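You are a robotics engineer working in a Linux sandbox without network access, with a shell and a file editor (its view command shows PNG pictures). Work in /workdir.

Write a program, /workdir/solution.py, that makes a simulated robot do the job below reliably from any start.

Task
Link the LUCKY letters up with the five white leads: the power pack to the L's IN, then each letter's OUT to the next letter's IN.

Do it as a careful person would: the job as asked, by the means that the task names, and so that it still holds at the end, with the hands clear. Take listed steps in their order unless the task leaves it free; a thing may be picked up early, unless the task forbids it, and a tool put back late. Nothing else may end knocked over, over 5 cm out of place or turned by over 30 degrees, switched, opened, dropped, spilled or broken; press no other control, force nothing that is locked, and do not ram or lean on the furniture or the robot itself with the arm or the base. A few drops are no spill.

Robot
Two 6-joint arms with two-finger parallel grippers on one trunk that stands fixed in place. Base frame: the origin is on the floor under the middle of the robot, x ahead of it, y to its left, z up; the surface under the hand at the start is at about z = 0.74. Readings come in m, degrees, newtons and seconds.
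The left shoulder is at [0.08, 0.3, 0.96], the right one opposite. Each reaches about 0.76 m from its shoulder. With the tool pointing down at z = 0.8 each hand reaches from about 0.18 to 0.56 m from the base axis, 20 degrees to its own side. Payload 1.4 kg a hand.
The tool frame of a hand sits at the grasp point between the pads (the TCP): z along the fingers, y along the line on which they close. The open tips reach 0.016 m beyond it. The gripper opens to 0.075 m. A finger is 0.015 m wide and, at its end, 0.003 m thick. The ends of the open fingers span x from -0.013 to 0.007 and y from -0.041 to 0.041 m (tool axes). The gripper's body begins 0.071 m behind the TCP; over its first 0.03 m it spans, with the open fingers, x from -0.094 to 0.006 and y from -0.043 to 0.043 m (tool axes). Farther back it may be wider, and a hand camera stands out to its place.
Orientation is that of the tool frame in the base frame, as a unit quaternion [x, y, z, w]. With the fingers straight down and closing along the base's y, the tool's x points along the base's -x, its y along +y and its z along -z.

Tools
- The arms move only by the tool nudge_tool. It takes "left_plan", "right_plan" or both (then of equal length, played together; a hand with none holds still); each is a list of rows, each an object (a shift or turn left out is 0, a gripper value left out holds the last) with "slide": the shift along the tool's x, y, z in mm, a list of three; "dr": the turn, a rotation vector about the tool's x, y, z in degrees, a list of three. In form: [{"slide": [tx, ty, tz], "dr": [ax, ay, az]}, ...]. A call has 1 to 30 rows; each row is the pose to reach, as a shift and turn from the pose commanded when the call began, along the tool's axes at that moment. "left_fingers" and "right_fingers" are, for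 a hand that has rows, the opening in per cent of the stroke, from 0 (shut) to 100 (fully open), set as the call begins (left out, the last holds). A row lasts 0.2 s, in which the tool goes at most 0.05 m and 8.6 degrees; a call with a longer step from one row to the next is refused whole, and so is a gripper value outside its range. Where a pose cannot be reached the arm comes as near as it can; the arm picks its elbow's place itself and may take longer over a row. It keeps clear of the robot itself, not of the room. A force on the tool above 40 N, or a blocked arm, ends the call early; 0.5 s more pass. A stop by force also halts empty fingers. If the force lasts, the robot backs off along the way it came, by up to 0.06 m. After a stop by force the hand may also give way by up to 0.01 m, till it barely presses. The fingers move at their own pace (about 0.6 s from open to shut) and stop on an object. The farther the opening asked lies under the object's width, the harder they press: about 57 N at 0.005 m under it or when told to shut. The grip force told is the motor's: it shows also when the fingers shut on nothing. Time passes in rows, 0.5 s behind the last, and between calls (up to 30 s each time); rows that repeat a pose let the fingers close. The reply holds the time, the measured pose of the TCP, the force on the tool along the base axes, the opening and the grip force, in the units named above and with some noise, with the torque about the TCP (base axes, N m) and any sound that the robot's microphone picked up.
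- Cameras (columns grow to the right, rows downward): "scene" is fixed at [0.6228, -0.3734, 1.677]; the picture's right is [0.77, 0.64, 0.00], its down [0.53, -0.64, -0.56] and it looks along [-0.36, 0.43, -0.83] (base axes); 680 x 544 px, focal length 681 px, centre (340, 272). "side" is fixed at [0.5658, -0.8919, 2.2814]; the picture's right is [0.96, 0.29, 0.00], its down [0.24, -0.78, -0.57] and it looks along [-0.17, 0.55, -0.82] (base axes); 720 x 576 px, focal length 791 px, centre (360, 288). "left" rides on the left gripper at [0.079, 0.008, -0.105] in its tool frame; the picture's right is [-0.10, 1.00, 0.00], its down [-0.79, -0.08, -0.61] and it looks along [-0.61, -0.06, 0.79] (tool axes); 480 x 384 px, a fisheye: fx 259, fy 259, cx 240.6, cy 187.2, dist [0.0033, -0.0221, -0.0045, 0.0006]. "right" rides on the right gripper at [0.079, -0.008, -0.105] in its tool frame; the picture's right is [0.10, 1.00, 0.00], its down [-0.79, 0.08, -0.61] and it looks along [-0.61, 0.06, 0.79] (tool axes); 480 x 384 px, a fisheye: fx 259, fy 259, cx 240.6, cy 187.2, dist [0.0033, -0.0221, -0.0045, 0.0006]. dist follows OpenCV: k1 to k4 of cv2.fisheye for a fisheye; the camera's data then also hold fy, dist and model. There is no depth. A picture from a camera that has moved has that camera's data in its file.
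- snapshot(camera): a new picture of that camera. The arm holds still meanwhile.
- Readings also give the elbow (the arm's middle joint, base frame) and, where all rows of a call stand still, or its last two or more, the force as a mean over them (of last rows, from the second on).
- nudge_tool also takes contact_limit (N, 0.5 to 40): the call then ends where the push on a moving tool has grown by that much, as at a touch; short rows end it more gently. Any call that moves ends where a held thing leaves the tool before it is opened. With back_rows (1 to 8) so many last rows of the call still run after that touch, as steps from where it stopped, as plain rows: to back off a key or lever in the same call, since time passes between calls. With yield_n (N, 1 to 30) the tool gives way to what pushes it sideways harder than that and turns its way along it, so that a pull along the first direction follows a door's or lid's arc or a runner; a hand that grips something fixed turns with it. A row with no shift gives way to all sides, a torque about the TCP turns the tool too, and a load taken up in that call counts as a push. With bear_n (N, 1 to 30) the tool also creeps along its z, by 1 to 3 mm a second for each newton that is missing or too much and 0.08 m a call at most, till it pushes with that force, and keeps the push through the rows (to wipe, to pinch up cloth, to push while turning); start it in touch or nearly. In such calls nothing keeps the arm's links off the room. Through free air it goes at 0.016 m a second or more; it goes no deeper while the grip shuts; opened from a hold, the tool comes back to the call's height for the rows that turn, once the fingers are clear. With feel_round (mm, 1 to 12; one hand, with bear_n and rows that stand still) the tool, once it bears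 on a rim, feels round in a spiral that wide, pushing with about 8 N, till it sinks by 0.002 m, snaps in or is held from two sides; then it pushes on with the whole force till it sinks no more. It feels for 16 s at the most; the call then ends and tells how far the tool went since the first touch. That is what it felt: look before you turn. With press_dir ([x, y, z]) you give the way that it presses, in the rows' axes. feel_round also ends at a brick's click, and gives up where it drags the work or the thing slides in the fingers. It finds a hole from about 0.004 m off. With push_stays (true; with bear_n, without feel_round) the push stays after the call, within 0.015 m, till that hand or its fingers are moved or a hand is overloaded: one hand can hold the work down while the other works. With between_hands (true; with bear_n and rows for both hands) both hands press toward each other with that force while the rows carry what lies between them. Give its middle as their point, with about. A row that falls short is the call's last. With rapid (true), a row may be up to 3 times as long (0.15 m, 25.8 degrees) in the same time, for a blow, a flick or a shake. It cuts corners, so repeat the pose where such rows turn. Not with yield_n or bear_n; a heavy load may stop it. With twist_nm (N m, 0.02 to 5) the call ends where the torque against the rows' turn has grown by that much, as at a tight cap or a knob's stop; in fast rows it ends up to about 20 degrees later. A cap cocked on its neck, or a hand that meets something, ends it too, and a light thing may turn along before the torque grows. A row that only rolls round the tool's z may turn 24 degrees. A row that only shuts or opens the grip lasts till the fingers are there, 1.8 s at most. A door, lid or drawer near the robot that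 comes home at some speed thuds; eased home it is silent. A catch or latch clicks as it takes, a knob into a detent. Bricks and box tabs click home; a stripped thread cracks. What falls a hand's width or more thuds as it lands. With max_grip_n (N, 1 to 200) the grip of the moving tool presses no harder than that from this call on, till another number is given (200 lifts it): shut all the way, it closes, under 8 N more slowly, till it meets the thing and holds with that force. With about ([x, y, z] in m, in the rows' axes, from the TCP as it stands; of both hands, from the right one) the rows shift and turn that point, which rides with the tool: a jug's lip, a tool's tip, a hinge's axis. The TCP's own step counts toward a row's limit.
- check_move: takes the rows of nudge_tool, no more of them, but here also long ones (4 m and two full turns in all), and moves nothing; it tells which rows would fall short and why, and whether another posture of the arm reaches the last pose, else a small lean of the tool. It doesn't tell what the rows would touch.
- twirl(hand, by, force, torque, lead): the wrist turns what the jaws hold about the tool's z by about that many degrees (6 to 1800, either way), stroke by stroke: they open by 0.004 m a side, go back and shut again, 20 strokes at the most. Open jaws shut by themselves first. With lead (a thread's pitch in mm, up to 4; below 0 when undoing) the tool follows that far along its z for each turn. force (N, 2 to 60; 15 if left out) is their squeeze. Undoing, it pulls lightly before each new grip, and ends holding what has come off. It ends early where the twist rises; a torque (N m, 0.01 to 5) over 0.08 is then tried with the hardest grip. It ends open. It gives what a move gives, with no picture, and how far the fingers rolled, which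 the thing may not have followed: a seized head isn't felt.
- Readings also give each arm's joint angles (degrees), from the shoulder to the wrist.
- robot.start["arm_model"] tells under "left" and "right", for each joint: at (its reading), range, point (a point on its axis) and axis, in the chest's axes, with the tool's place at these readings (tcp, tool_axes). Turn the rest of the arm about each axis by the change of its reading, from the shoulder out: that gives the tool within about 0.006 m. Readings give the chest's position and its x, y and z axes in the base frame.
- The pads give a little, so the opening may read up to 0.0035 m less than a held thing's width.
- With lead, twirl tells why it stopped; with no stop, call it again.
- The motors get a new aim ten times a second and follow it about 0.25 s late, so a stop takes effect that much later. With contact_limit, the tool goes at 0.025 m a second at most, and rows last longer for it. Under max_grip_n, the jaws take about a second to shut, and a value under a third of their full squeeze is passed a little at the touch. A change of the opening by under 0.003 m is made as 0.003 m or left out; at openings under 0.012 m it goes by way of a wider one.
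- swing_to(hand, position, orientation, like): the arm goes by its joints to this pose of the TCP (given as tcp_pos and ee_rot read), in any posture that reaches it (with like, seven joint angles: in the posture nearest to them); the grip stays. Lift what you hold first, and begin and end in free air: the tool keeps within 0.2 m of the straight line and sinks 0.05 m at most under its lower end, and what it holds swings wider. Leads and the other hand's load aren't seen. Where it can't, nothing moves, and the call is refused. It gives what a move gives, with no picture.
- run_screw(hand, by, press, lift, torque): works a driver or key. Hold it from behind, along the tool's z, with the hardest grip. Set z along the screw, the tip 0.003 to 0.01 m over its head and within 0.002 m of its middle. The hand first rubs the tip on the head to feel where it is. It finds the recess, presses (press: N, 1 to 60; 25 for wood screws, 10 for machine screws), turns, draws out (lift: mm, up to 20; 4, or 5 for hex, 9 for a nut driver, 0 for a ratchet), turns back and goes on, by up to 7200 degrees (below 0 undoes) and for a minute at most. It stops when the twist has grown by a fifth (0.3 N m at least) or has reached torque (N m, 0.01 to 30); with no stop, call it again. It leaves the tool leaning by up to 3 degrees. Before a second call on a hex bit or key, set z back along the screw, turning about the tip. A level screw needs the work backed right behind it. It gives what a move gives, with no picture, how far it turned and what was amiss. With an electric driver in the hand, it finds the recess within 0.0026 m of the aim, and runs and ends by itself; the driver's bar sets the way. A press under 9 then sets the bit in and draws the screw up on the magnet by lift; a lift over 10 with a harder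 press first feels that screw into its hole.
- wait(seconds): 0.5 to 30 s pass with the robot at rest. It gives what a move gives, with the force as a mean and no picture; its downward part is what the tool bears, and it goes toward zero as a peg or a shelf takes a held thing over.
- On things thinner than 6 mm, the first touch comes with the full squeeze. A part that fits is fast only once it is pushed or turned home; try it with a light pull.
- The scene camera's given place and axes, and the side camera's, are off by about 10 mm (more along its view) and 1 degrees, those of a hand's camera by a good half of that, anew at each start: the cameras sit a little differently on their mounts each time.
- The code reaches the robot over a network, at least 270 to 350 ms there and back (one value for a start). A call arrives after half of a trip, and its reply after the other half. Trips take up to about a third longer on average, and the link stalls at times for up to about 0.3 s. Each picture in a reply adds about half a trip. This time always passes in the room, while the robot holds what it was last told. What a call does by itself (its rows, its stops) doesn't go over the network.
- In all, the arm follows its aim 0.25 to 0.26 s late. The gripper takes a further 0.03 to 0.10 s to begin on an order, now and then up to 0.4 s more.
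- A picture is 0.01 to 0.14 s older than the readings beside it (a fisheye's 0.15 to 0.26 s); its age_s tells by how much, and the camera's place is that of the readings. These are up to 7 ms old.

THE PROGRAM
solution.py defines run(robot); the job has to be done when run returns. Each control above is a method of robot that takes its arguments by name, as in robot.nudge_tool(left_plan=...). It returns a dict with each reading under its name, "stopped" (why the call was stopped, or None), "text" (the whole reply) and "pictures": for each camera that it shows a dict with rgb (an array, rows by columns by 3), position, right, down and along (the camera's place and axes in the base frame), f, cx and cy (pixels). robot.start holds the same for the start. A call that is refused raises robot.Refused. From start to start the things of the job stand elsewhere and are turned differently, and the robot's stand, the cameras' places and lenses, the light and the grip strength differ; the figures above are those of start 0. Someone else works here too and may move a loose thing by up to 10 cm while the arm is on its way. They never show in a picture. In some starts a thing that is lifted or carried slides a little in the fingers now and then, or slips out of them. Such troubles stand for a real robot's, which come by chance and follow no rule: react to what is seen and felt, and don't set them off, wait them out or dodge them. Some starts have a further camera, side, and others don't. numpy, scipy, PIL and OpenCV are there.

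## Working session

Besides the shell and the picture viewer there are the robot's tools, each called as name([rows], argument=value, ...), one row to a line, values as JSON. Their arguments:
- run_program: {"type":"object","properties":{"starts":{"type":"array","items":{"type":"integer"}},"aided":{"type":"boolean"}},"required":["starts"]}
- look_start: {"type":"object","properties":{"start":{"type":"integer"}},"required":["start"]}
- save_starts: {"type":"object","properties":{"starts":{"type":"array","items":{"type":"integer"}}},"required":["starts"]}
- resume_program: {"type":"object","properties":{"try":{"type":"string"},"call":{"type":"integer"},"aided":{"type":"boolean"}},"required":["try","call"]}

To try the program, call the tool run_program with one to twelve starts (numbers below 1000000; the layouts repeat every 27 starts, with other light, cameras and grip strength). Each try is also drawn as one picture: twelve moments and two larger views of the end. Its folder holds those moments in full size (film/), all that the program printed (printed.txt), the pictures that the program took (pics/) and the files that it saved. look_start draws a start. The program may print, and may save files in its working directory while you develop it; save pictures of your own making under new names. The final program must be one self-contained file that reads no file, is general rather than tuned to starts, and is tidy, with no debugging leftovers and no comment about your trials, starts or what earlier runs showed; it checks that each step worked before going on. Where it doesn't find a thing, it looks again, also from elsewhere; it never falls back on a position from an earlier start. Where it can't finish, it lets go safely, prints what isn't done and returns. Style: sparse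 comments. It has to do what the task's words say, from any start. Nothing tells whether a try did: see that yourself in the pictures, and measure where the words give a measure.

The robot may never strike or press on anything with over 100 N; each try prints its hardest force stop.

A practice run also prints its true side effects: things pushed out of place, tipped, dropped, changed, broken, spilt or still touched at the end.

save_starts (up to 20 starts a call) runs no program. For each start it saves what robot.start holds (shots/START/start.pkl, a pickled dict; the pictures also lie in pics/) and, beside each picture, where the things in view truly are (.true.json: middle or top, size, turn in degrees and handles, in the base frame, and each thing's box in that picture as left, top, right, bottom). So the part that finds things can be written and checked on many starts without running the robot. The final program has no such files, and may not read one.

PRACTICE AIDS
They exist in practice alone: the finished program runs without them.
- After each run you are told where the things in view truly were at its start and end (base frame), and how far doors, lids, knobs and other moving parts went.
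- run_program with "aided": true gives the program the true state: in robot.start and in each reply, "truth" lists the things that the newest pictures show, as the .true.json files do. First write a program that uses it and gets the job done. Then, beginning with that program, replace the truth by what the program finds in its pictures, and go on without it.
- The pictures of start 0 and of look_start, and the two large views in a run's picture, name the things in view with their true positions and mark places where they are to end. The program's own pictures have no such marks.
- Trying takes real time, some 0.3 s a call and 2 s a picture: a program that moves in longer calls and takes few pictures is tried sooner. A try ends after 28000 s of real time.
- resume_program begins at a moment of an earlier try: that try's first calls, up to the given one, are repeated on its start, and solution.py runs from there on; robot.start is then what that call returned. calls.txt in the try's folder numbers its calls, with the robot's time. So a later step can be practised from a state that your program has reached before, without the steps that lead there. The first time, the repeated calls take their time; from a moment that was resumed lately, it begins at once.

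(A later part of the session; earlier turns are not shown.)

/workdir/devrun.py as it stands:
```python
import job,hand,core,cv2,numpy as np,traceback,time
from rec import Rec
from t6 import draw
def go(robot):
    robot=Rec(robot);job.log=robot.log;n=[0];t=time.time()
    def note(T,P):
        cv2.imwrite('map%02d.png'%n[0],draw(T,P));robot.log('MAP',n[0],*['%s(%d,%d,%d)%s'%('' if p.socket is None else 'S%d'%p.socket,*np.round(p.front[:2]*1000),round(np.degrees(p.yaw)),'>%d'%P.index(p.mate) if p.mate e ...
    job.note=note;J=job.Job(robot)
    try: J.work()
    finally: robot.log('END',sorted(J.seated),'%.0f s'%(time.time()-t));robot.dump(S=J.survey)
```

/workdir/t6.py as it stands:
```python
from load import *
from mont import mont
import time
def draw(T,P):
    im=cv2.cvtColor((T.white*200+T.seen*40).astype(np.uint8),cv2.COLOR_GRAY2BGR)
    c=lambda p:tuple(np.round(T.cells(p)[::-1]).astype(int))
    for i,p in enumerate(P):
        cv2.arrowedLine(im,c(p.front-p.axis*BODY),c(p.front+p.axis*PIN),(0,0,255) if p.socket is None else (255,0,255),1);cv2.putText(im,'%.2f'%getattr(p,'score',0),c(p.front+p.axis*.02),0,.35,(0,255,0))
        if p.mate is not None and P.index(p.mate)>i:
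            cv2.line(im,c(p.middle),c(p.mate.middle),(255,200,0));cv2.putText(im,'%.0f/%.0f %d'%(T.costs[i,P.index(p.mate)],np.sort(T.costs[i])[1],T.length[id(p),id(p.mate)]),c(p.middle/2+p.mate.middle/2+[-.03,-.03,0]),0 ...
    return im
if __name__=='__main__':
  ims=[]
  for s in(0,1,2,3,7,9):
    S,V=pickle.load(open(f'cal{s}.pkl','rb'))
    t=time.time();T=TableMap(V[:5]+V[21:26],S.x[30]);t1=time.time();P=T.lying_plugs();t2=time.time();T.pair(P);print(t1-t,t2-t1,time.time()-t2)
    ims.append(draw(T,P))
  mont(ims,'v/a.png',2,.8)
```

View /workdir/v/a.png

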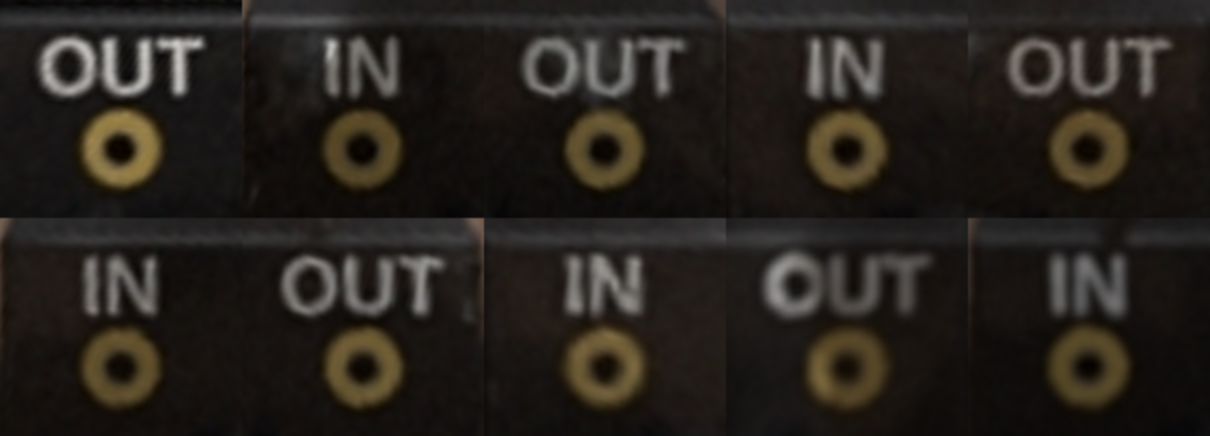

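```bash
cd /workdir && wc -l core.py hand.py job.py devrun.py && cat core.py
```

```text
  538 core.py
  139 hand.py
  341 job.py
   10 devrun.py
 1028 total
import cv2
import numpy as np
from scipy import ndimage as ndi
from scipy.optimize import least_squares
from scipy.spatial.transform import Rotation

TABLE = 0.74
SOCKET_Z = TABLE + 0.025
LETTER_TOP = TABLE + 0.18
SOCKET_RUN = np.cumsum([0, 83, 54, 71, 54, 71, 54, 71, 54, 71]) / 1000
PLUG_R, BODY, PIN, BOOT = 0.0061, 0.0263, 0.009, 0.010
CORD = 0.254
FINGERTIPS = np.array([[0.004, -0.0397, 0.016], [0.004, 0.0397, 0.016]])
JOINTS = [0, 1, 3, 4, 5, 6]
UP = np.array([0.0, 0.0, 1.0])


def rot(v):
    a = np.sqrt(v[0] * v[0] + v[1] * v[1] + v[2] * v[2])
    if a < 1e-12:
        return np.eye(3)
    x, y, z = v[0] / a, v[1] / a, v[2] / a
    k = np.array([[0, -z, y], [z, 0, -x], [-y, x, 0]])
    return np.eye(3) + np.sin(a) * k + (1 - np.cos(a)) * k @ k


def rotvec(R):
    return Rotation.from_matrix(R).as_rotvec()


def unit(v):
    return v / np.maximum(np.linalg.norm(v, axis=-1, keepdims=True), 1e-12)


def heading(yaw, pitch=0.0):
    return np.array([np.cos(yaw) * np.cos(pitch), np.sin(yaw) * np.cos(pitch), np.sin(pitch)])


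def attitude(yaw, tilt):
    """Tool axes with the fingers leaning from straight down toward the heading by tilt."""
    return rot([0, 0, yaw]) @ rot([0, -tilt, 0]) @ np.diag([-1.0, 1, -1])


class Chain:
    def __init__(self, model, chest):
        self.zero = np.radians(model["at"])[JOINTS]
        self.range = np.radians(model["range"])[JOINTS]
        self.points = np.array(model["point"])[JOINTS] + chest
        self.axes = unit(np.array(model["axis"])[JOINTS])
        self.tcp = np.array(model["tcp"]) + chest
        self.R = Rotation.from_matrix(np.array(model["tool_axes"]).T).as_matrix()

    def pose(self, q):
        """TCP, tool axes, and each joint's point and axis."""
        R, t, points, axes = np.eye(3), np.zeros(3), [], []
        for point, axis, angle in zip(self.points, self.axes, q - self.zero):
            points.append(R @ point + t)
            axes.append(R @ axis)
            r = rot(axis * angle)
            t, R = t + R @ (point - r @ point), R @ r
        return R @ self.tcp + t, R @ self.R, np.array(points), np.array(axes)

    def jacobian(self, q, at=None):
        p, _, points, axes = self.pose(q)
        return np.vstack([np.cross(axes, (p if at is None else at) - points).T, axes.T])

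    def solve(self, p, R, q, rounds=30):
        for _ in range(rounds):
            p0, R0, points, axes = self.pose(q)
            e = np.r_[p - p0, rotvec(R @ R0.T)]
            if np.abs(e).max() < 2e-6:
                break
            J = np.vstack([np.cross(axes, p0 - points).T, axes.T])
            d = np.linalg.solve(J.T @ J + 1e-6 * np.eye(6), J.T @ e)
            q = q + d / max(1, np.abs(d).max() / 0.3)
        return q


class View:
    """One picture of a hand's camera; pos and R hold the best guess of where it was taken."""

    def __init__(self, pic, side, chain, q, gap):
        self.lens, self.rgb, self.side, self.chain, self.gap = pic, pic["rgb"], side, chain, gap
        self.pos = np.array(pic["position"], float)
        self.R = Rotation.from_matrix(np.array([pic["right"], pic["down"], pic["along"]]).T).as_matrix()
        self.read = self.pos, self.R
        self.q, self.rings, self.slack = q, {}, np.zeros(6)
        self.white = self.rgb[..., 2] - np.float32(0.45) * self.rgb[..., 0]

    def warp(self, theta):
        k, t = self.lens["dist"], np.minimum(theta, 1.35) ** 2
        return 1 + t * (k[0] + t * (k[1] + t * (k[2] + t * k[3])))

    def pixel(self, c):
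        r = np.hypot(c[..., 0], c[..., 1])
        theta = np.arctan2(r, c[..., 2])
        s, lens = theta * self.warp(theta) / np.maximum(r, 1e-12), self.lens
        return np.stack([lens["f"] * s * c[..., 0] + lens["cx"], lens["fy"] * s * c[..., 1] + lens["cy"]], -1) - 0.5

    def project(self, P):
        return self.pixel((P - self.pos) @ self.R)

    def sight(self, uv):
        lens, uv = self.lens, np.asarray(uv, float) + 0.5
        x, y = (uv[..., 0] - lens["cx"]) / lens["f"], (uv[..., 1] - lens["cy"]) / lens["fy"]
        theta = r = np.hypot(x, y)
        for _ in range(8):
            theta = r / self.warp(theta)
        s = np.sin(theta) / np.maximum(r, 1e-12)
        return np.stack([x * s, y * s, np.cos(theta)], -1)

    def hit(self, uv, point, normal):
        d = self.sight(uv) @ self.R.T
        return self.pos + d * (((point - self.pos) @ normal) / (d @ normal))[..., None]

    def inside(self, uv, margin=2):
        h, w = self.rgb.shape[:2]
        u, v = uv[..., 0], uv[..., 1]
        round_ = np.hypot(u - self.lens["cx"], v - self.lens["cy"]) < 0.98 * self.lens["f"] - margin
        return (u > margin) & (u < w - 1 - margin) & (v > margin) & (v < h - 1 - margin) & round_

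    def shows(self, P):
        """Whether points are in the picture and not behind the gripper."""
        eye, rays = (self.pos - self.tcp) @ self.axes, (P - self.pos) @ self.axes
        y, z = np.moveaxis(eye[1:] + rays[..., 1:] * (eye[0] / np.maximum(-rays[..., :1], 1e-6)), -1, 0)
        out = np.abs(y) - self.gap / 2
        finger = (z < 0.021) & (out < 0.005 + 0.42 * (0.016 - z)) & (out > -0.004 - 0.4 * (0.016 - z))
        return self.inside(self.project(P), 3) & ~finger & (z > -0.05)

    def sample(self, image, P):
        uv = self.project(P).astype(np.float32)
        return cv2.remap(image, uv[..., 0], uv[..., 1], cv2.INTER_CUBIC)

    def gold(self):
        a = self.rgb.astype(np.float32)
        return (a[..., 0] + a[..., 1]) / 2 - 0.8 * a[..., 2]


def ring_pattern(res, blur):
    half = int(0.0105 / res)
    r = np.hypot(*np.mgrid[-half:half + 1, -half:half + 1])
    ring = np.clip(0.0072 / res - r + 0.5, 0, 1) * np.clip(r - 0.003 / res + 0.5, 0, 1)
    return cv2.GaussianBlur(ring.astype(np.float32), (0, 0), blur / res), half


def peak_offset(a, b, c):
    return (a - c) / (2 * (a - 2 * b + c) - 1e-9)


def rings_on_plane(view, centre, along, width, height, res=0.0005, least=0.78):
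    """Pixels and scores of the gold rings on an upright patch of plane."""
    blur = 0.7 * np.linalg.norm(centre - view.pos) / view.lens["f"] if width < 0.1 else 0.0009
    pattern, half = ring_pattern(res, max(blur, res))
    nz, ny = int(height / res) + half, int(width / res) + half
    i, j = np.mgrid[-nz:nz + 1, -ny:ny + 1] * res
    patch = view.sample(view.gold(), centre + i[..., None] * UP + j[..., None] * along)
    patch += np.float32(0.7) * (np.indices(patch.shape).sum(0) % 2 * 2 - 1).astype(np.float32)
    m = cv2.matchTemplate(patch, pattern, cv2.TM_CCOEFF_NORMED)
    peaks = (m == ndi.maximum_filter(m, half)) & (m > least)
    found = []
    for a, b in np.argwhere(peaks[1:-1, 1:-1]) + 1:
        dz = a + peak_offset(*m[a - 1:a + 2, b]) + half - nz
        dy = b + peak_offset(*m[a, b - 1:b + 2]) + half - ny
        uv = view.project(centre + res * (dz * UP + dy * along))
        if view.inside(uv, 8):
            found.append((uv, float(m[a, b])))
    return found


def find_fingertips(views):
    """Pixels of the two open fingertips: dark wedges that stay put while the table moves behind them."""
    image = np.max([cv2.GaussianBlur(v.rgb[..., 0] - np.float32(0.7) * v.rgb[..., 2], (0, 0), 0.6) for v in views], 0)
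    view, res = views[0], 0.00025
    found = []
    for tip in FINGERTIPS:
        out = np.sign(tip[1])
        far = out != np.sign((view.pos - view.tcp) @ view.axes[:, 1])
        z, y = np.mgrid[16:-57:-1, -36:29] * res
        wedge = (z < 0) & (y < 0.001 - 0.2 * z) & (y > -0.001 + (0.44 if far else 0.27) * z)
        pattern = cv2.GaussianBlur(1 - wedge.astype(np.float32), (0, 0), 2.5)
        z, y = np.mgrid[116:-157:-1, -96:89] * res
        P = view.tcp + (tip + np.stack([0 * y, out * y, z], -1)) @ view.axes.T
        patch = view.sample(image, P)
        patch = np.minimum(patch, np.percentile(patch[:100], 10))
        m = cv2.matchTemplate(patch, pattern, cv2.TM_CCOEFF_NORMED)
        a, b = np.unravel_index(m.argmax(), m.shape)
        if m.max() < 0.8:
            return None
        found.append(view.project(P[a + 16, b + 36]))
    return np.array(found)


class Survey:
    """Joint offsets, camera mounts and the row of sockets, fitted to all rings seen so far."""

    SLACK = np.radians([0.15, 0.15, 0.15, 0.2, 0.2, 0.2])
    SAG = np.r_[np.radians([0, 0.85, 0.15]), np.zeros(12)]
    ARM_SPREAD = np.r_[np.radians([0.5, 0.3, 0.35, 2.2, 1.2, 3.2, 0.5, 0.5, 0.5]), np.array([4, 4, 8, 7, 4, 3]) / 1000]

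    def __init__(self):
        self.prior = np.r_[self.SAG, self.SAG, 0, 0, 0]
        self.spread = np.r_[self.ARM_SPREAD, self.ARM_SPREAD, 1.0, 1.0, 0.003]
        self.x, self.views, self.tips, self.found = self.prior.copy(), [], {}, False

    def block(self, side):
        return slice(0, 15) if side == "left" else slice(15, 30)

    @property
    def yaw(self):
        return self.x[32]

    @property
    def inward(self):
        return heading(self.yaw)

    @property
    def along(self):
        return heading(self.yaw - np.pi / 2)

    def sockets(self):
        return np.r_[self.x[30:32], SOCKET_Z] + np.outer(SOCKET_RUN, self.along)

    def place(self, view):
        x = self.x[self.block(view.side)]
        p0, R0 = view.chain.pose(view.q)[:2]
        view.tcp, view.axes, view.points, view.joint_axes = view.chain.pose(view.q + x[:6] + view.slack)
        view.tcp, view.points, turn = view.tcp + x[12:], view.points + x[12:], view.axes @ R0.T
        pos, R = view.read
        view.R = turn @ R @ rot(x[6:9])
        view.pos = view.tcp + turn @ (pos + R @ x[9:12] - p0)

    def terms(self, view, P, seen):
        """Pixel errors of the points P with their derivatives by the arm's values and by the row's."""
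        c = (P - view.pos) @ view.R
        D = np.stack([(view.pixel(c + e * 1e-5) - view.pixel(c - e * 1e-5)) / 2e-5 for e in np.eye(3)], -1)
        world = D @ view.R.T
        joints = -np.einsum("nij,nkj->nik", world, np.cross(view.joint_axes, P[:, None] - view.points))
        turn = -np.einsum("nij,nkj->nik", D, np.cross(np.eye(3), c[:, None]))
        swing = np.einsum("nij,nj->ni", world, np.cross(UP, P - self.sockets()[0]))
        G = np.zeros((2 * len(P), 33))
        G[:, self.block(view.side)] = np.concatenate([joints, turn, -D, -world], -1).reshape(-1, 15)
        G[:, 30:] = np.concatenate([world[..., :2], swing[..., None]], -1).reshape(-1, 3)
        return (seen - view.pixel(c)).ravel(), G, joints.reshape(-1, 6)

    def settle(self, view, noise=0.3, loose=1.0):
        """Fit the play of the joints in one picture; returns its terms, weighted."""
        self.place(view)
        r, G, J = self.terms(view, self.sockets()[list(view.rings)], np.array(list(view.rings.values())))
        r, S = r + J @ view.slack, np.diag((loose * self.SLACK) ** 2)
        var = np.full(len(r), noise ** 2)
        for _ in range(3):
            W = np.linalg.inv(J @ S @ J.T + np.diag(var))
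            view.slack = S @ J.T @ W @ r
            view.miss = np.linalg.norm((r - J @ view.slack).reshape(-1, 2), axis=1)
            var = np.repeat(noise ** 2 * (1 + (view.miss / (3 * noise)) ** 2) ** 2, 2)
        self.place(view)
        return r, G, W

    def fit(self, rounds=3, noise=0.3):
        for _ in range(rounds):
            H = np.diag(self.spread ** -2.0)
            g = H @ (self.prior - self.x)
            for view in self.views:
                if view.rings:
                    r, G, W = self.settle(view, noise)
                    H, g = H + G.T @ W @ G, g + G.T @ W @ r
            for side, (view, seen) in self.tips.items():
                self.place(view)
                r, G, _ = self.terms(view, view.tcp + FINGERTIPS @ view.axes.T, seen)
                G[:, 30:] = G[:, self.block(side)][:, :6] = G[:, self.block(side)][:, 12:] = 0
                H, g = H + G.T @ G / 0.6 ** 2, g + G.T @ r / 0.6 ** 2
            self.x = self.x + np.linalg.solve(H, g)
        self.cov = np.linalg.inv(H)
        for view in self.views:
            self.settle(view, noise) if view.rings else self.place(view)

    def measure(self, view, reach=0.008, least=0.85):
        self.place(view)
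        view.rings = {}
        for k, P in enumerate(self.sockets()):
            ray = P - view.pos
            if view.inside(view.project(P), 8) and unit(ray) @ self.inward > 0.42 and np.linalg.norm(ray) < 0.48:
                found = rings_on_plane(view, P, self.along, reach, reach, 0.0004, least)
                if found:
                    view.rings[k] = max(found, key=lambda f: f[1])[0]

    def add(self, view):
        self.place(view)
        if self.found:
            self.measure(view)
            if view.rings:
                self.settle(view)

    def find_row(self):
        """Bring all loose rings onto one line, then slide the known spacing along it."""
        self.x, best = self.prior.copy(), None
        for view in self.views:
            view.rings, view.slack = {}, np.zeros(6)
        self.fit(2)
        for x in np.arange(0.40, 0.68, 0.04):
            found = [rings_on_plane(v, np.array([x, v.pos[1], SOCKET_Z]), heading(-np.pi / 2), 0.36, 0.06, 0.0008)
                     for v in self.views]
            score = sum(s - 0.75 for f in found for _, s in f)
            if best is None or score > best[0]:
                best = score, x, [(v, np.array([uv for uv, _ in f])) for v, f in zip(self.views, found) if f]
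        _, x, seen = best
        if sum(len(uv) for _, uv in seen) < 12:
            return False
        wrists = [3, 4, 5, 18, 19, 20]

        def off_line(a):
            self.x[wrists], errors = a[:6], [a[:6] / self.spread[wrists]]
            for view, uv in seen:
                self.place(view)
                normal = unit(np.cross([a[6], 0, SOCKET_Z] - view.pos, [0, 1, 0]))
                errors.append(view.sight(uv) @ view.R.T @ normal / 0.008)
            return np.concatenate(errors)

        a = np.r_[np.zeros(6), x]
        for loss in ("soft_l1", "cauchy"):
            a = least_squares(off_line, a, loss=loss, max_nfev=25).x
        on_line = np.abs(off_line(a)[6:]) < 3
        ys = np.vstack([v.hit(uv, a[6] * heading(0), heading(0)) for v, uv in seen])[on_line, 1]
        starts = np.arange(-0.1, 0.7, 0.002)
        apart = np.abs(starts[:, None, None] - SOCKET_RUN[None, :, None] - ys).min(1)
        self.x[30:32] = self.prior[30:32] = a[6], starts[np.exp(-0.5 * (apart / 0.012) ** 2).sum(1).argmax()]
        for gate, noise in ((20, 4), (12, 2), (6, 1), (3, 0.5)):
            for view, uv in seen:
                d = np.linalg.norm(view.project(self.sockets())[:, None] - uv, axis=2)
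                view.rings = {k: uv[d[k].argmin()] for k in range(10)
                              if d[k].min() < gate and d[:, d[k].argmin()].argmin() == k}
            self.fit(2, noise)
        matched = sum((v.miss < 1).sum() for v in self.views if v.rings)
        self.trials = matched, len(ys), len(on_line)  # DBG
        for _ in range(2):
            for view in self.views:
                self.measure(view)
            self.fit()
        self.found = len({k for v in self.views for k in v.rings}) == 10 and matched > 0.85 * len(ys)
        return self.found


def outline(front, axis, eye, held):
    """Points on the white outline of a plug as seen from eye, and the outline's direction there."""
    off = eye - front - ((eye - front) @ axis) * axis
    e1 = unit(off)
    e2 = np.cross(axis, e1)
    edge = np.arccos(min(PLUG_R / np.linalg.norm(off), 0.9))
    behind = 1 if (eye - front) @ axis < -BODY else -1

    def ray(phi):
        return np.outer(np.cos(phi), e1) + np.outer(np.sin(phi), e2)

    phi = np.linspace(-1, 1, 10) * edge * (0.5 if held else 0.8)
    points, tangents = [front + PLUG_R * ray(phi)], [ray(phi + np.pi / 2)]
    for side in (-1, 1):
        back = BODY - np.linspace(0.001, 0.003, 2) if held else np.linspace(0.002, BODY - 0.002, 8)
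        points.append(front - np.outer(back, axis) + PLUG_R * ray(np.array([side * edge])))
        tangents.append(np.tile(-side * axis, (len(back), 1)))
        phi = side * (edge + behind * (np.linspace(0.12, 1.1, 8) if held else np.linspace(0.3, 0.8, 3)))
        points.append(front - BODY * axis + PLUG_R * ray(phi))
        tangents.append(behind * ray(phi + np.pi / 2))
    return np.vstack(points), np.vstack(tangents)


def edge_errors(view, points, tangents, reach):
    """For each outline point: the outward direction in the picture, the distance to the best edge, its strength."""
    uv = view.project(points)
    t = unit(view.project(points + 1e-4 * tangents) - uv)
    n = np.stack([t[:, 1], -t[:, 0]], -1)
    n *= np.sign(n[4] @ (uv[4] - uv[10:].mean(0)))
    s = np.arange(-reach - 1, reach + 1.01, 0.25)
    at = (uv[:, None] + s[:, None] * n[:, None]).astype(np.float32)
    profile = cv2.remap(view.white, at[..., 0], at[..., 1], cv2.INTER_CUBIC)
    drop = -ndi.gaussian_filter1d(profile, 2.5, axis=1, order=1) * 4
    k = (drop * np.exp(-0.5 * (s / reach) ** 2))[:, 4:-4].argmax(1) + 4
    rows = np.arange(len(k))
    for _ in range(3):
        k = np.clip(k + np.sign(drop[rows, k + 1] - drop[rows, k - 1]).astype(int) * (
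            np.maximum(drop[rows, k + 1], drop[rows, k - 1]) > drop[rows, k]), 1, len(s) - 2)
    shift = np.clip(peak_offset(drop[rows, k - 1], drop[rows, k], drop[rows, k + 1]), -1, 1)
    return n, s[k] + 0.25 * shift, drop[rows, k] * view.inside(uv, 3)


def fit_plug(view, front, axis, spread, reaches=(6, 3, 2, 1.5), frame=np.eye(3), held=False):
    """Refine a plug's pose. spread: how far it may shift along, and turn about, the frame's axes."""
    a = np.zeros(6)
    middle = front - axis * BODY / 2
    for reach in reaches:
        for _ in range(2):
            centre, way = middle + frame @ a[:3], rot(frame @ a[3:]) @ axis
            points, tangents = outline(centre + way * BODY / 2, way, view.pos, held)
            n, e, strength = edge_errors(view, points, tangents, reach)
            D = np.stack([view.project(points + d * 1e-5) - view.project(points) for d in np.eye(3)], -1) / 1e-5
            g = np.einsum("ni,nij->nj", n, D)
            J = np.hstack([g @ frame, np.cross(points - centre, g) @ frame])
            weight = np.clip(strength / 3 - 0.5, 0, 1)
            step = np.zeros(6)
            for _ in range(4):
                w = weight / (1 + ((e - J @ step) / (0.3 * reach)) ** 2) ** 2 / 0.4 ** 2
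                step = np.linalg.solve(J.T * w @ J + np.diag(spread ** -2.0), J.T * w @ e - a / spread ** 2)
            a += step
    way = rot(frame @ a[3:]) @ axis
    good = weight * (np.abs(e - J @ step) < 0.9)
    view.last = points, n, e - J @ step, weight  # DBG
    return middle + frame @ a[:3] + way * BODY / 2, way, min(good.mean(), 1.5 * good[:10].mean())


class Plug:
    def __init__(self, front, axis, socket=None):
        self.front, self.axis, self.socket, self.mate = front, axis, socket, None

    @property
    def middle(self):
        return self.front - self.axis * BODY / 2

    @property
    def yaw(self):
        return np.arctan2(self.axis[1], self.axis[0])

    def refit(self, view, along, up, reaches, least=0.45):
        """Correct the place from a picture, by about so much along the plug and upward."""
        frame = np.array([self.axis, np.cross(UP, self.axis), UP]).T
        spread = np.array([along, 0.008, up, 0.005, 0.02, 0.2])
        front, axis, quality = fit_plug(view, self.front, self.axis, spread, reaches, frame)
        self.last = (front - self.front) @ frame * 1000, quality  # DBG
        if quality > least:
            middle, self.axis = front - axis * BODY / 2, unit(axis * [1, 1, 0])
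            self.front = middle + self.axis * BODY / 2
        return quality > least


class TableMap:
    """Views laid flat on the table, a millimetre to the cell, as a map of how white things are."""

    def __init__(self, views, row_x):
        ys = [v.pos[1] for v in views]
        self.views, self.origin = views, np.array([0.13, min(ys) - 0.26, TABLE + 0.005])
        shape = int((row_x - self.origin[0]) * 1000), int((np.ptp(ys) + 0.52) * 1000)
        P = self.points(np.moveaxis(np.indices(shape), 0, -1))
        whites, steeps = zip(*(self.flatten(v, P) for v in views))
        self.source, self.seen = np.argmax(steeps, 0), np.max(steeps, 0) > 0
        self.white = np.take_along_axis(np.array(whites), self.source[None], 0)[0] * self.seen
        ridge = cv2.GaussianBlur(self.white, (0, 0), 1) - 0.6 * cv2.GaussianBlur(self.white, (0, 0), 4)
        self.gaps = np.where(self.seen, 3 * np.clip(1 - ridge / 0.5, 0, 1) ** 2, 0.4)

    @staticmethod
    def flatten(view, P):
        steep, rgb = -unit(P - view.pos)[..., 2], view.sample(view.rgb, P).astype(np.float32)
        seen = view.shows(P) & (steep > 0.4)
        red, blue = rgb[..., 0], rgb[..., 2]
        wood = seen & (P[..., 0] > 0.26)
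        ratio = np.median(blue[wood] / (red[wood] + 1)) if wood.any() else 0.6
        return np.clip((blue - 1.12 * ratio * red - 2) / (0.2 * red + 12), 0, 1).astype(np.float32), steep * seen

    def points(self, cells):
        return self.origin + np.concatenate([cells, np.zeros_like(cells[..., :1])], -1) / 1000

    def cells(self, P):
        return (P - self.origin)[..., :2] * 1000

    def value(self, layer, cells, outside=0.0):
        return ndi.map_coordinates(layer, np.moveaxis(cells, -1, 0), order=1, cval=outside)

    def shadow(self, P, by=None):
        """Where a raised point falls on the map, in the view that shows the place by."""
        i, j = np.clip(self.cells(P if by is None else by).astype(int), 0, np.array(self.source.shape) - 1)
        eye = self.views[self.source[i, j]].pos
        return eye + (P - eye) * (eye[2] - self.origin[2]) / (eye[2] - P[2])

    def lying_plugs(self):
        yaws, grid = np.radians(np.arange(0, 360, 10)), np.mgrid[-32:33, -32:33] / 1000
        scores = []
        for yaw in yaws:
            s = grid[0] * np.cos(yaw) + grid[1] * np.sin(yaw) - BODY / 2
            d = np.abs(grid[1] * np.cos(yaw) - grid[0] * np.sin(yaw))
            r = np.where(s > -BODY, PLUG_R, np.where(s > -BODY - BOOT, 0.0033, 0.002))
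            span = s > -BODY - BOOT - 0.005
            body = span & (s < 0) & (d < r - 0.0005)
            round_ = span & (s < 0.007) & (d < 0.0105) & ((s > 0.002) | (d > r + 0.0015))
            kernel = (body / body.sum() - round_ / round_.sum()).astype(np.float32)
            scores.append(cv2.filter2D(self.white, -1, kernel, borderType=cv2.BORDER_CONSTANT))
        best, turn = np.max(scores, 0), np.argmax(scores, 0)
        bare = ndi.uniform_filter(((self.white < 0.15) & self.seen).astype(np.float32), 45)
        peaks = np.argwhere((best == ndi.maximum_filter(best, 13)) & (best > 0.52) & (bare > 0.33))
        found = []
        for i, j in sorted(peaks, key=lambda c: -best[c[0], c[1]]):
            axis = heading(yaws[turn[i, j]])
            middle = np.r_[self.points(np.array([i, j]))[:2], TABLE + PLUG_R]
            if all(np.linalg.norm(middle - p.middle) > 0.011 for p in found):
                plug = Plug(middle + axis * BODY / 2, axis)
                plug.score = best[i, j]  # DBG
                if plug.refit(self.views[self.source[i, j]], 0.008, 0.0002, (3, 2, 1.5), 0.5) or best[i, j] > 0.68:
                    found.append(plug)
        return found

    def crowding(self, plug, clear=0.009):
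        """How much lies where the fingers would come down, farther than clear from the plug's axis."""
        s, d = np.meshgrid(np.arange(0.003, 0.024, 0.001), np.outer([-1, 1], np.arange(clear, 0.017, 0.001)))
        P = plug.front - s[..., None] * plug.axis + d[..., None] * np.cross(UP, plug.axis)
        return self.value(self.white, self.cells(P)).mean()

    def tail(self, plug):
        """Cell and heading at which the cord leaves a plug."""
        a, b = (self.cells(self.shadow(plug.front - plug.axis * d)) for d in (BODY, BODY + BOOT))
        return b, np.arctan2(*(b - a)[::-1])

    def trace(self, plug, others):
        """Follow the cord by a beam search; the cost of the best way into each of the other plugs."""
        cell, angle = self.tail(plug)
        cells, angles, costs = cell[None], np.array([angle]), np.zeros(1)
        ends = [self.tail(p) for p in others]
        best, turns = np.full(len(others), np.inf), np.radians([0, -4, 4, -9, 9, -16, 16, -26, 26])
        for n in range(1, int((CORD + 0.04) / 0.003)):
            angles = (angles[:, None] + turns).ravel()
            cells = np.repeat(cells, len(turns), 0) + 3 * np.stack([np.cos(angles), np.sin(angles)], -1)
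            costs = (costs[:, None] + 3.5 * turns ** 2).ravel() + self.value(self.gaps, cells, 0.5)
            order = np.argsort(costs)
            keys = np.c_[cells / 2, angles % (2 * np.pi) / 0.2].astype(int)[order] @ [1 << 20, 1 << 8, 1]
            keep = order[np.sort(np.unique(keys, return_index=True)[1])[:900]]
            cells, angles, costs = cells[keep], angles[keep], costs[keep]
            for k, (end, way) in enumerate(ends):
                off = np.linalg.norm(cells - end, axis=1)
                fits = costs + (off / 3) ** 2 + 4 * (1 + np.cos(angles - way)) + ((n * 0.003 - CORD) / 0.012) ** 2
                if fits.min() < best[k]: self.length[id(plug), id(others[k])] = n * 3  # DBG
                best[k] = min(best[k], fits.min())
        return best

    def pair(self, plugs):
        self.length = {}  # DBG
        if len(plugs) < 2:
            return
        costs = np.array([self.trace(p, plugs) for p in plugs])
        costs = np.minimum(costs, costs.T) + np.diag(np.full(len(plugs), np.inf))
        self.costs = costs  # DBG
        for i, j in zip(*np.unravel_index(np.argsort(costs, None), costs.shape)):
            if costs[i, j] < 32 and plugs[i].mate is None and plugs[j].mate is None:
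                plugs[i].mate, plugs[j].mate = plugs[j], plugs[i]
```

```bash
cd /workdir && cat hand.py && cat devrun.py && cat solution.py
```

```text
from core import *


class Hand:
    """One arm, moved in the surveyed frame, with the friction of its joints allowed for."""

    STIFFNESS = np.array([80.0, 80, 80, 10, 10, 10])
    FRICTION = np.radians([0.3, 1.05, 0.85, 0.85, 0.55, 0.52])
    CAMERA = np.array([0.079, 0, -0.105])
    HULL = np.array([[x, y * s, z] for s in (-1, 1) for x, y, z in [
        (-0.008, 0.015, 0.016), (-0.094, 0.043, -0.071), (0.006, 0.043, -0.071), (-0.094, 0.043, -0.101),
        (0.1, 0.035, -0.09), (0.1, 0.035, -0.13), (-0.08, 0.04, -0.2), (-0.044, 0.045, -0.24)]])

    def __init__(self, robot, side, survey):
        self.robot, self.side, self.survey = robot, side, survey
        self.sign = 1 if side == "left" else -1
        self.chain = Chain(robot.start["arm_model"][side], np.array(robot.start["chest position"]))
        self.read(robot.start)
        self.aim, self.slack = self.q, np.zeros(6)
        self.up, self.down = self.FRICTION, -self.FRICTION
        self.home, self.parked = self.q, True

    def read(self, reply):
        R = Rotation.from_quat(reply[self.side + "_ee_rot"]).as_matrix()
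        q = np.radians(reply[self.side + "_joint angles"])[JOINTS]
        self.q = self.chain.solve(np.array(reply[self.side + "_tcp_pos"]), R, q, 3)
        self.force = np.array(reply[self.side + "_ft_force"])
        self.gap = reply[self.side + "_finger_gap"]

    def pose(self, q=None):
        x = self.survey.x[self.survey.block(self.side)]
        p, R = self.chain.pose((self.q if q is None else q) + x[:6] + self.slack)[:2]
        return p + x[12:], R

    def joints(self, p, R, q=None):
        x = self.survey.x[self.survey.block(self.side)]
        offset = x[:6] + self.slack
        return self.chain.solve(p - x[12:], R, (self.q if q is None else q) + offset) - offset

    def strain(self, p, R):
        """How awkward a low pose is for this arm: inf if it is out of reach, or too near the row or the trunk."""
        hull = p + self.HULL @ R.T
        depth, run = ((hull - self.survey.sockets()[0]) @ np.array([self.survey.inward, self.survey.along]).T).T
        room = np.where(hull[:, 2] > LETTER_TOP, 1, np.where(hull[:, 2] > SOCKET_Z + 0.04, 0.009, 0))
        if (depth > room).any() or (self.sign * hull[:, 1]).min() < -0.2 or run.min() < -0.2 or run.max() > 0.82:
            return np.inf
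        q = self.joints(p, R, self.home)
        p1, R1 = self.pose(q)
        margin = np.minimum(q - self.chain.range[:, 0], self.chain.range[:, 1] - q).min()
        tcp, axes = self.chain.pose(q)[:2]
        camera = tcp + axes @ self.CAMERA
        if (np.linalg.norm(p1 - p) + np.abs(R1 - R).max() > 1e-3 or margin < np.radians(4) or q[2] < np.radians(25)
                or camera[0] < (0.196 if camera[2] < 0.848 or abs(axes[1, 0]) > 0.5 else 0.172)):
            return np.inf
        return 0.1 / margin + 0.3 / q[2] + max(0, 0.05 - self.sign * p[1]) * 8

    def slide(self, way):
        """Joint rates that shift the tool along a direction."""
        return np.linalg.solve(self.chain.jacobian(self.q), np.r_[way, 0, 0, 0])

    def send(self, aims, fingers=None):
        """Play joint aims as rows; returns whether all of them ran."""
        aims = [q for a, b in zip([self.aim] + aims, aims) for q in self.between(a, b)]
        while aims:
            p0, R0 = self.chain.pose(self.aim)[:2]
            part, aims, before = aims[:30], aims[30:], self.q
            rows = [{"slide": (R0.T @ (p - p0) * 1000).tolist(), "dr": np.degrees(rotvec(R0.T @ R)).tolist()}
                    for p, R, *_ in map(self.chain.pose, part)]
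            order = {self.side + "_plan": rows}
            if fingers is not None:
                order[self.side + "_fingers"] = fingers
            reply = self.robot.nudge_tool(**order)
            self.read(reply)
            if reply["stopped"]:
                self.aim = self.q
                return False
            if "out of reach" in reply["text"]:
                self.aim = self.q + np.clip(4 * (self.q - before), -self.FRICTION, self.FRICTION)
                return False
            self.aim = part[-1]
            self.learn(self.q - before)
        return True

    def between(self, a, b):
        (p0, R0), (p1, R1) = self.chain.pose(a)[:2], self.chain.pose(b)[:2]
        if np.linalg.norm(p1 - p0) < 0.046 and np.linalg.norm(rotvec(R0.T @ R1)) < np.radians(8):
            return [b]
        return self.between(a, (a + b) / 2) + self.between((a + b) / 2, b)

    def learn(self, moved):
        """A joint that moved now trails its aim by just its friction."""
        lag, least = self.aim - self.q, np.radians(0.12)
        up = np.where(moved > least, lag, np.maximum(self.up, lag))
        down = np.where(moved < -least, lag, np.minimum(self.down, lag))
        self.down = np.where(moved > least, np.minimum(down, up - self.FRICTION), down)
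        self.up = np.where(moved < -least, np.maximum(up, down + self.FRICTION), up)

    def move(self, p, R, pace=0.025, hold=1, fingers=None):
        """Along a straight line, by so much a row."""
        self.up, self.down = self.FRICTION, -self.FRICTION
        (p0, R0), q, aims = self.pose(), self.q, []
        turn, lead = rotvec(R0.T @ R), np.clip(self.aim - q, self.down, self.up)
        n = int(np.ceil(max(np.linalg.norm(p - p0) / pace, np.linalg.norm(turn) / np.radians(5), 1)))
        for k in range(1, n + 1):
            last, q = q, self.joints(p0 + (p - p0) * k / n, R0 @ rot(turn * k / n), q)
            lead = np.clip(lead + 4 * (q - last), self.down, self.up)
            aims.append(q + lead)
        return self.send(aims + aims[-1:] * hold, fingers)

    def travel(self, p, R, fingers=None):
        """Go there by way of a height at which the gripper's body clears the letters."""
        self.parked = False
        here, now = self.pose()
        farthest = self.survey.x[30] - 0.035 if self.survey.found else 1
        if here[2] < 0.84 and not self.move(np.r_[min(here[0], farthest), here[1], 0.865], now, hold=0):
            return False
        if p[2] < 0.84 and not self.move(np.r_[min(p[0], farthest), p[1], 0.865], R, 0.035, 0, fingers):
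            return False
        return self.move(p, R, 0.02 if p[2] < 0.84 else 0.035, 3, fingers)

    def step(self, p, R):
        """A small move: each joint that has to turn is led by the friction it last showed."""
        d, least = self.joints(p, R) - self.q, np.radians(0.05)
        rest = np.clip(self.aim - self.q, 0.7 * self.down + 0.3 * self.up, 0.3 * self.down + 0.7 * self.up)
        return self.send([self.q + np.where(d > least, self.up + 0.8 * d, np.where(d < -least, self.down + 0.8 * d, rest))])

    def run_up(self, q, way):
        """Back off and come to q along a direction, each joint turning one way only, so that its lag repeats."""
        slide = self.slide(way)
        lead, back = np.sign(slide) * self.FRICTION, slide * 0.009 + np.sign(slide) * np.radians(0.3)
        ramp = [q + lead - back * (1 - t) ** 1.5 for t in np.linspace(0, 1, 9)]
        return self.send([q - back - lead] * 3 + [q - back] + ramp + ramp[-1:])

    def look(self):
        picture = self.robot.snapshot(camera=self.side)["pictures"][self.side]
        view = View(picture, self.side, self.chain, self.q, self.gap)
        self.survey.add(view)
        self.slack = view.slack
        return view
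import job,hand,core,cv2,numpy as np,traceback,time
from rec import Rec
from t6 import draw
def go(robot):
    robot=Rec(robot);job.log=robot.log;n=[0];t=time.time()
    def note(T,P):
        cv2.imwrite('map%02d.png'%n[0],draw(T,P));robot.log('MAP',n[0],*['%s(%d,%d,%d)%s'%('' if p.socket is None else 'S%d'%p.socket,*np.round(p.front[:2]*1000),round(np.degrees(p.yaw)),'>%d'%P.index(p.mate) if p.mate else '') for p in P]);n[0]+=1
    job.note=note;J=job.Job(robot)
    try: J.work()
    finally: robot.log('END',sorted(J.seated),'%.0f s'%(time.time()-t));robot.dump(S=J.survey)
import sys; sys.path.insert(0,'/workdir')
from devrun import go
def run(robot): go(robot)
```

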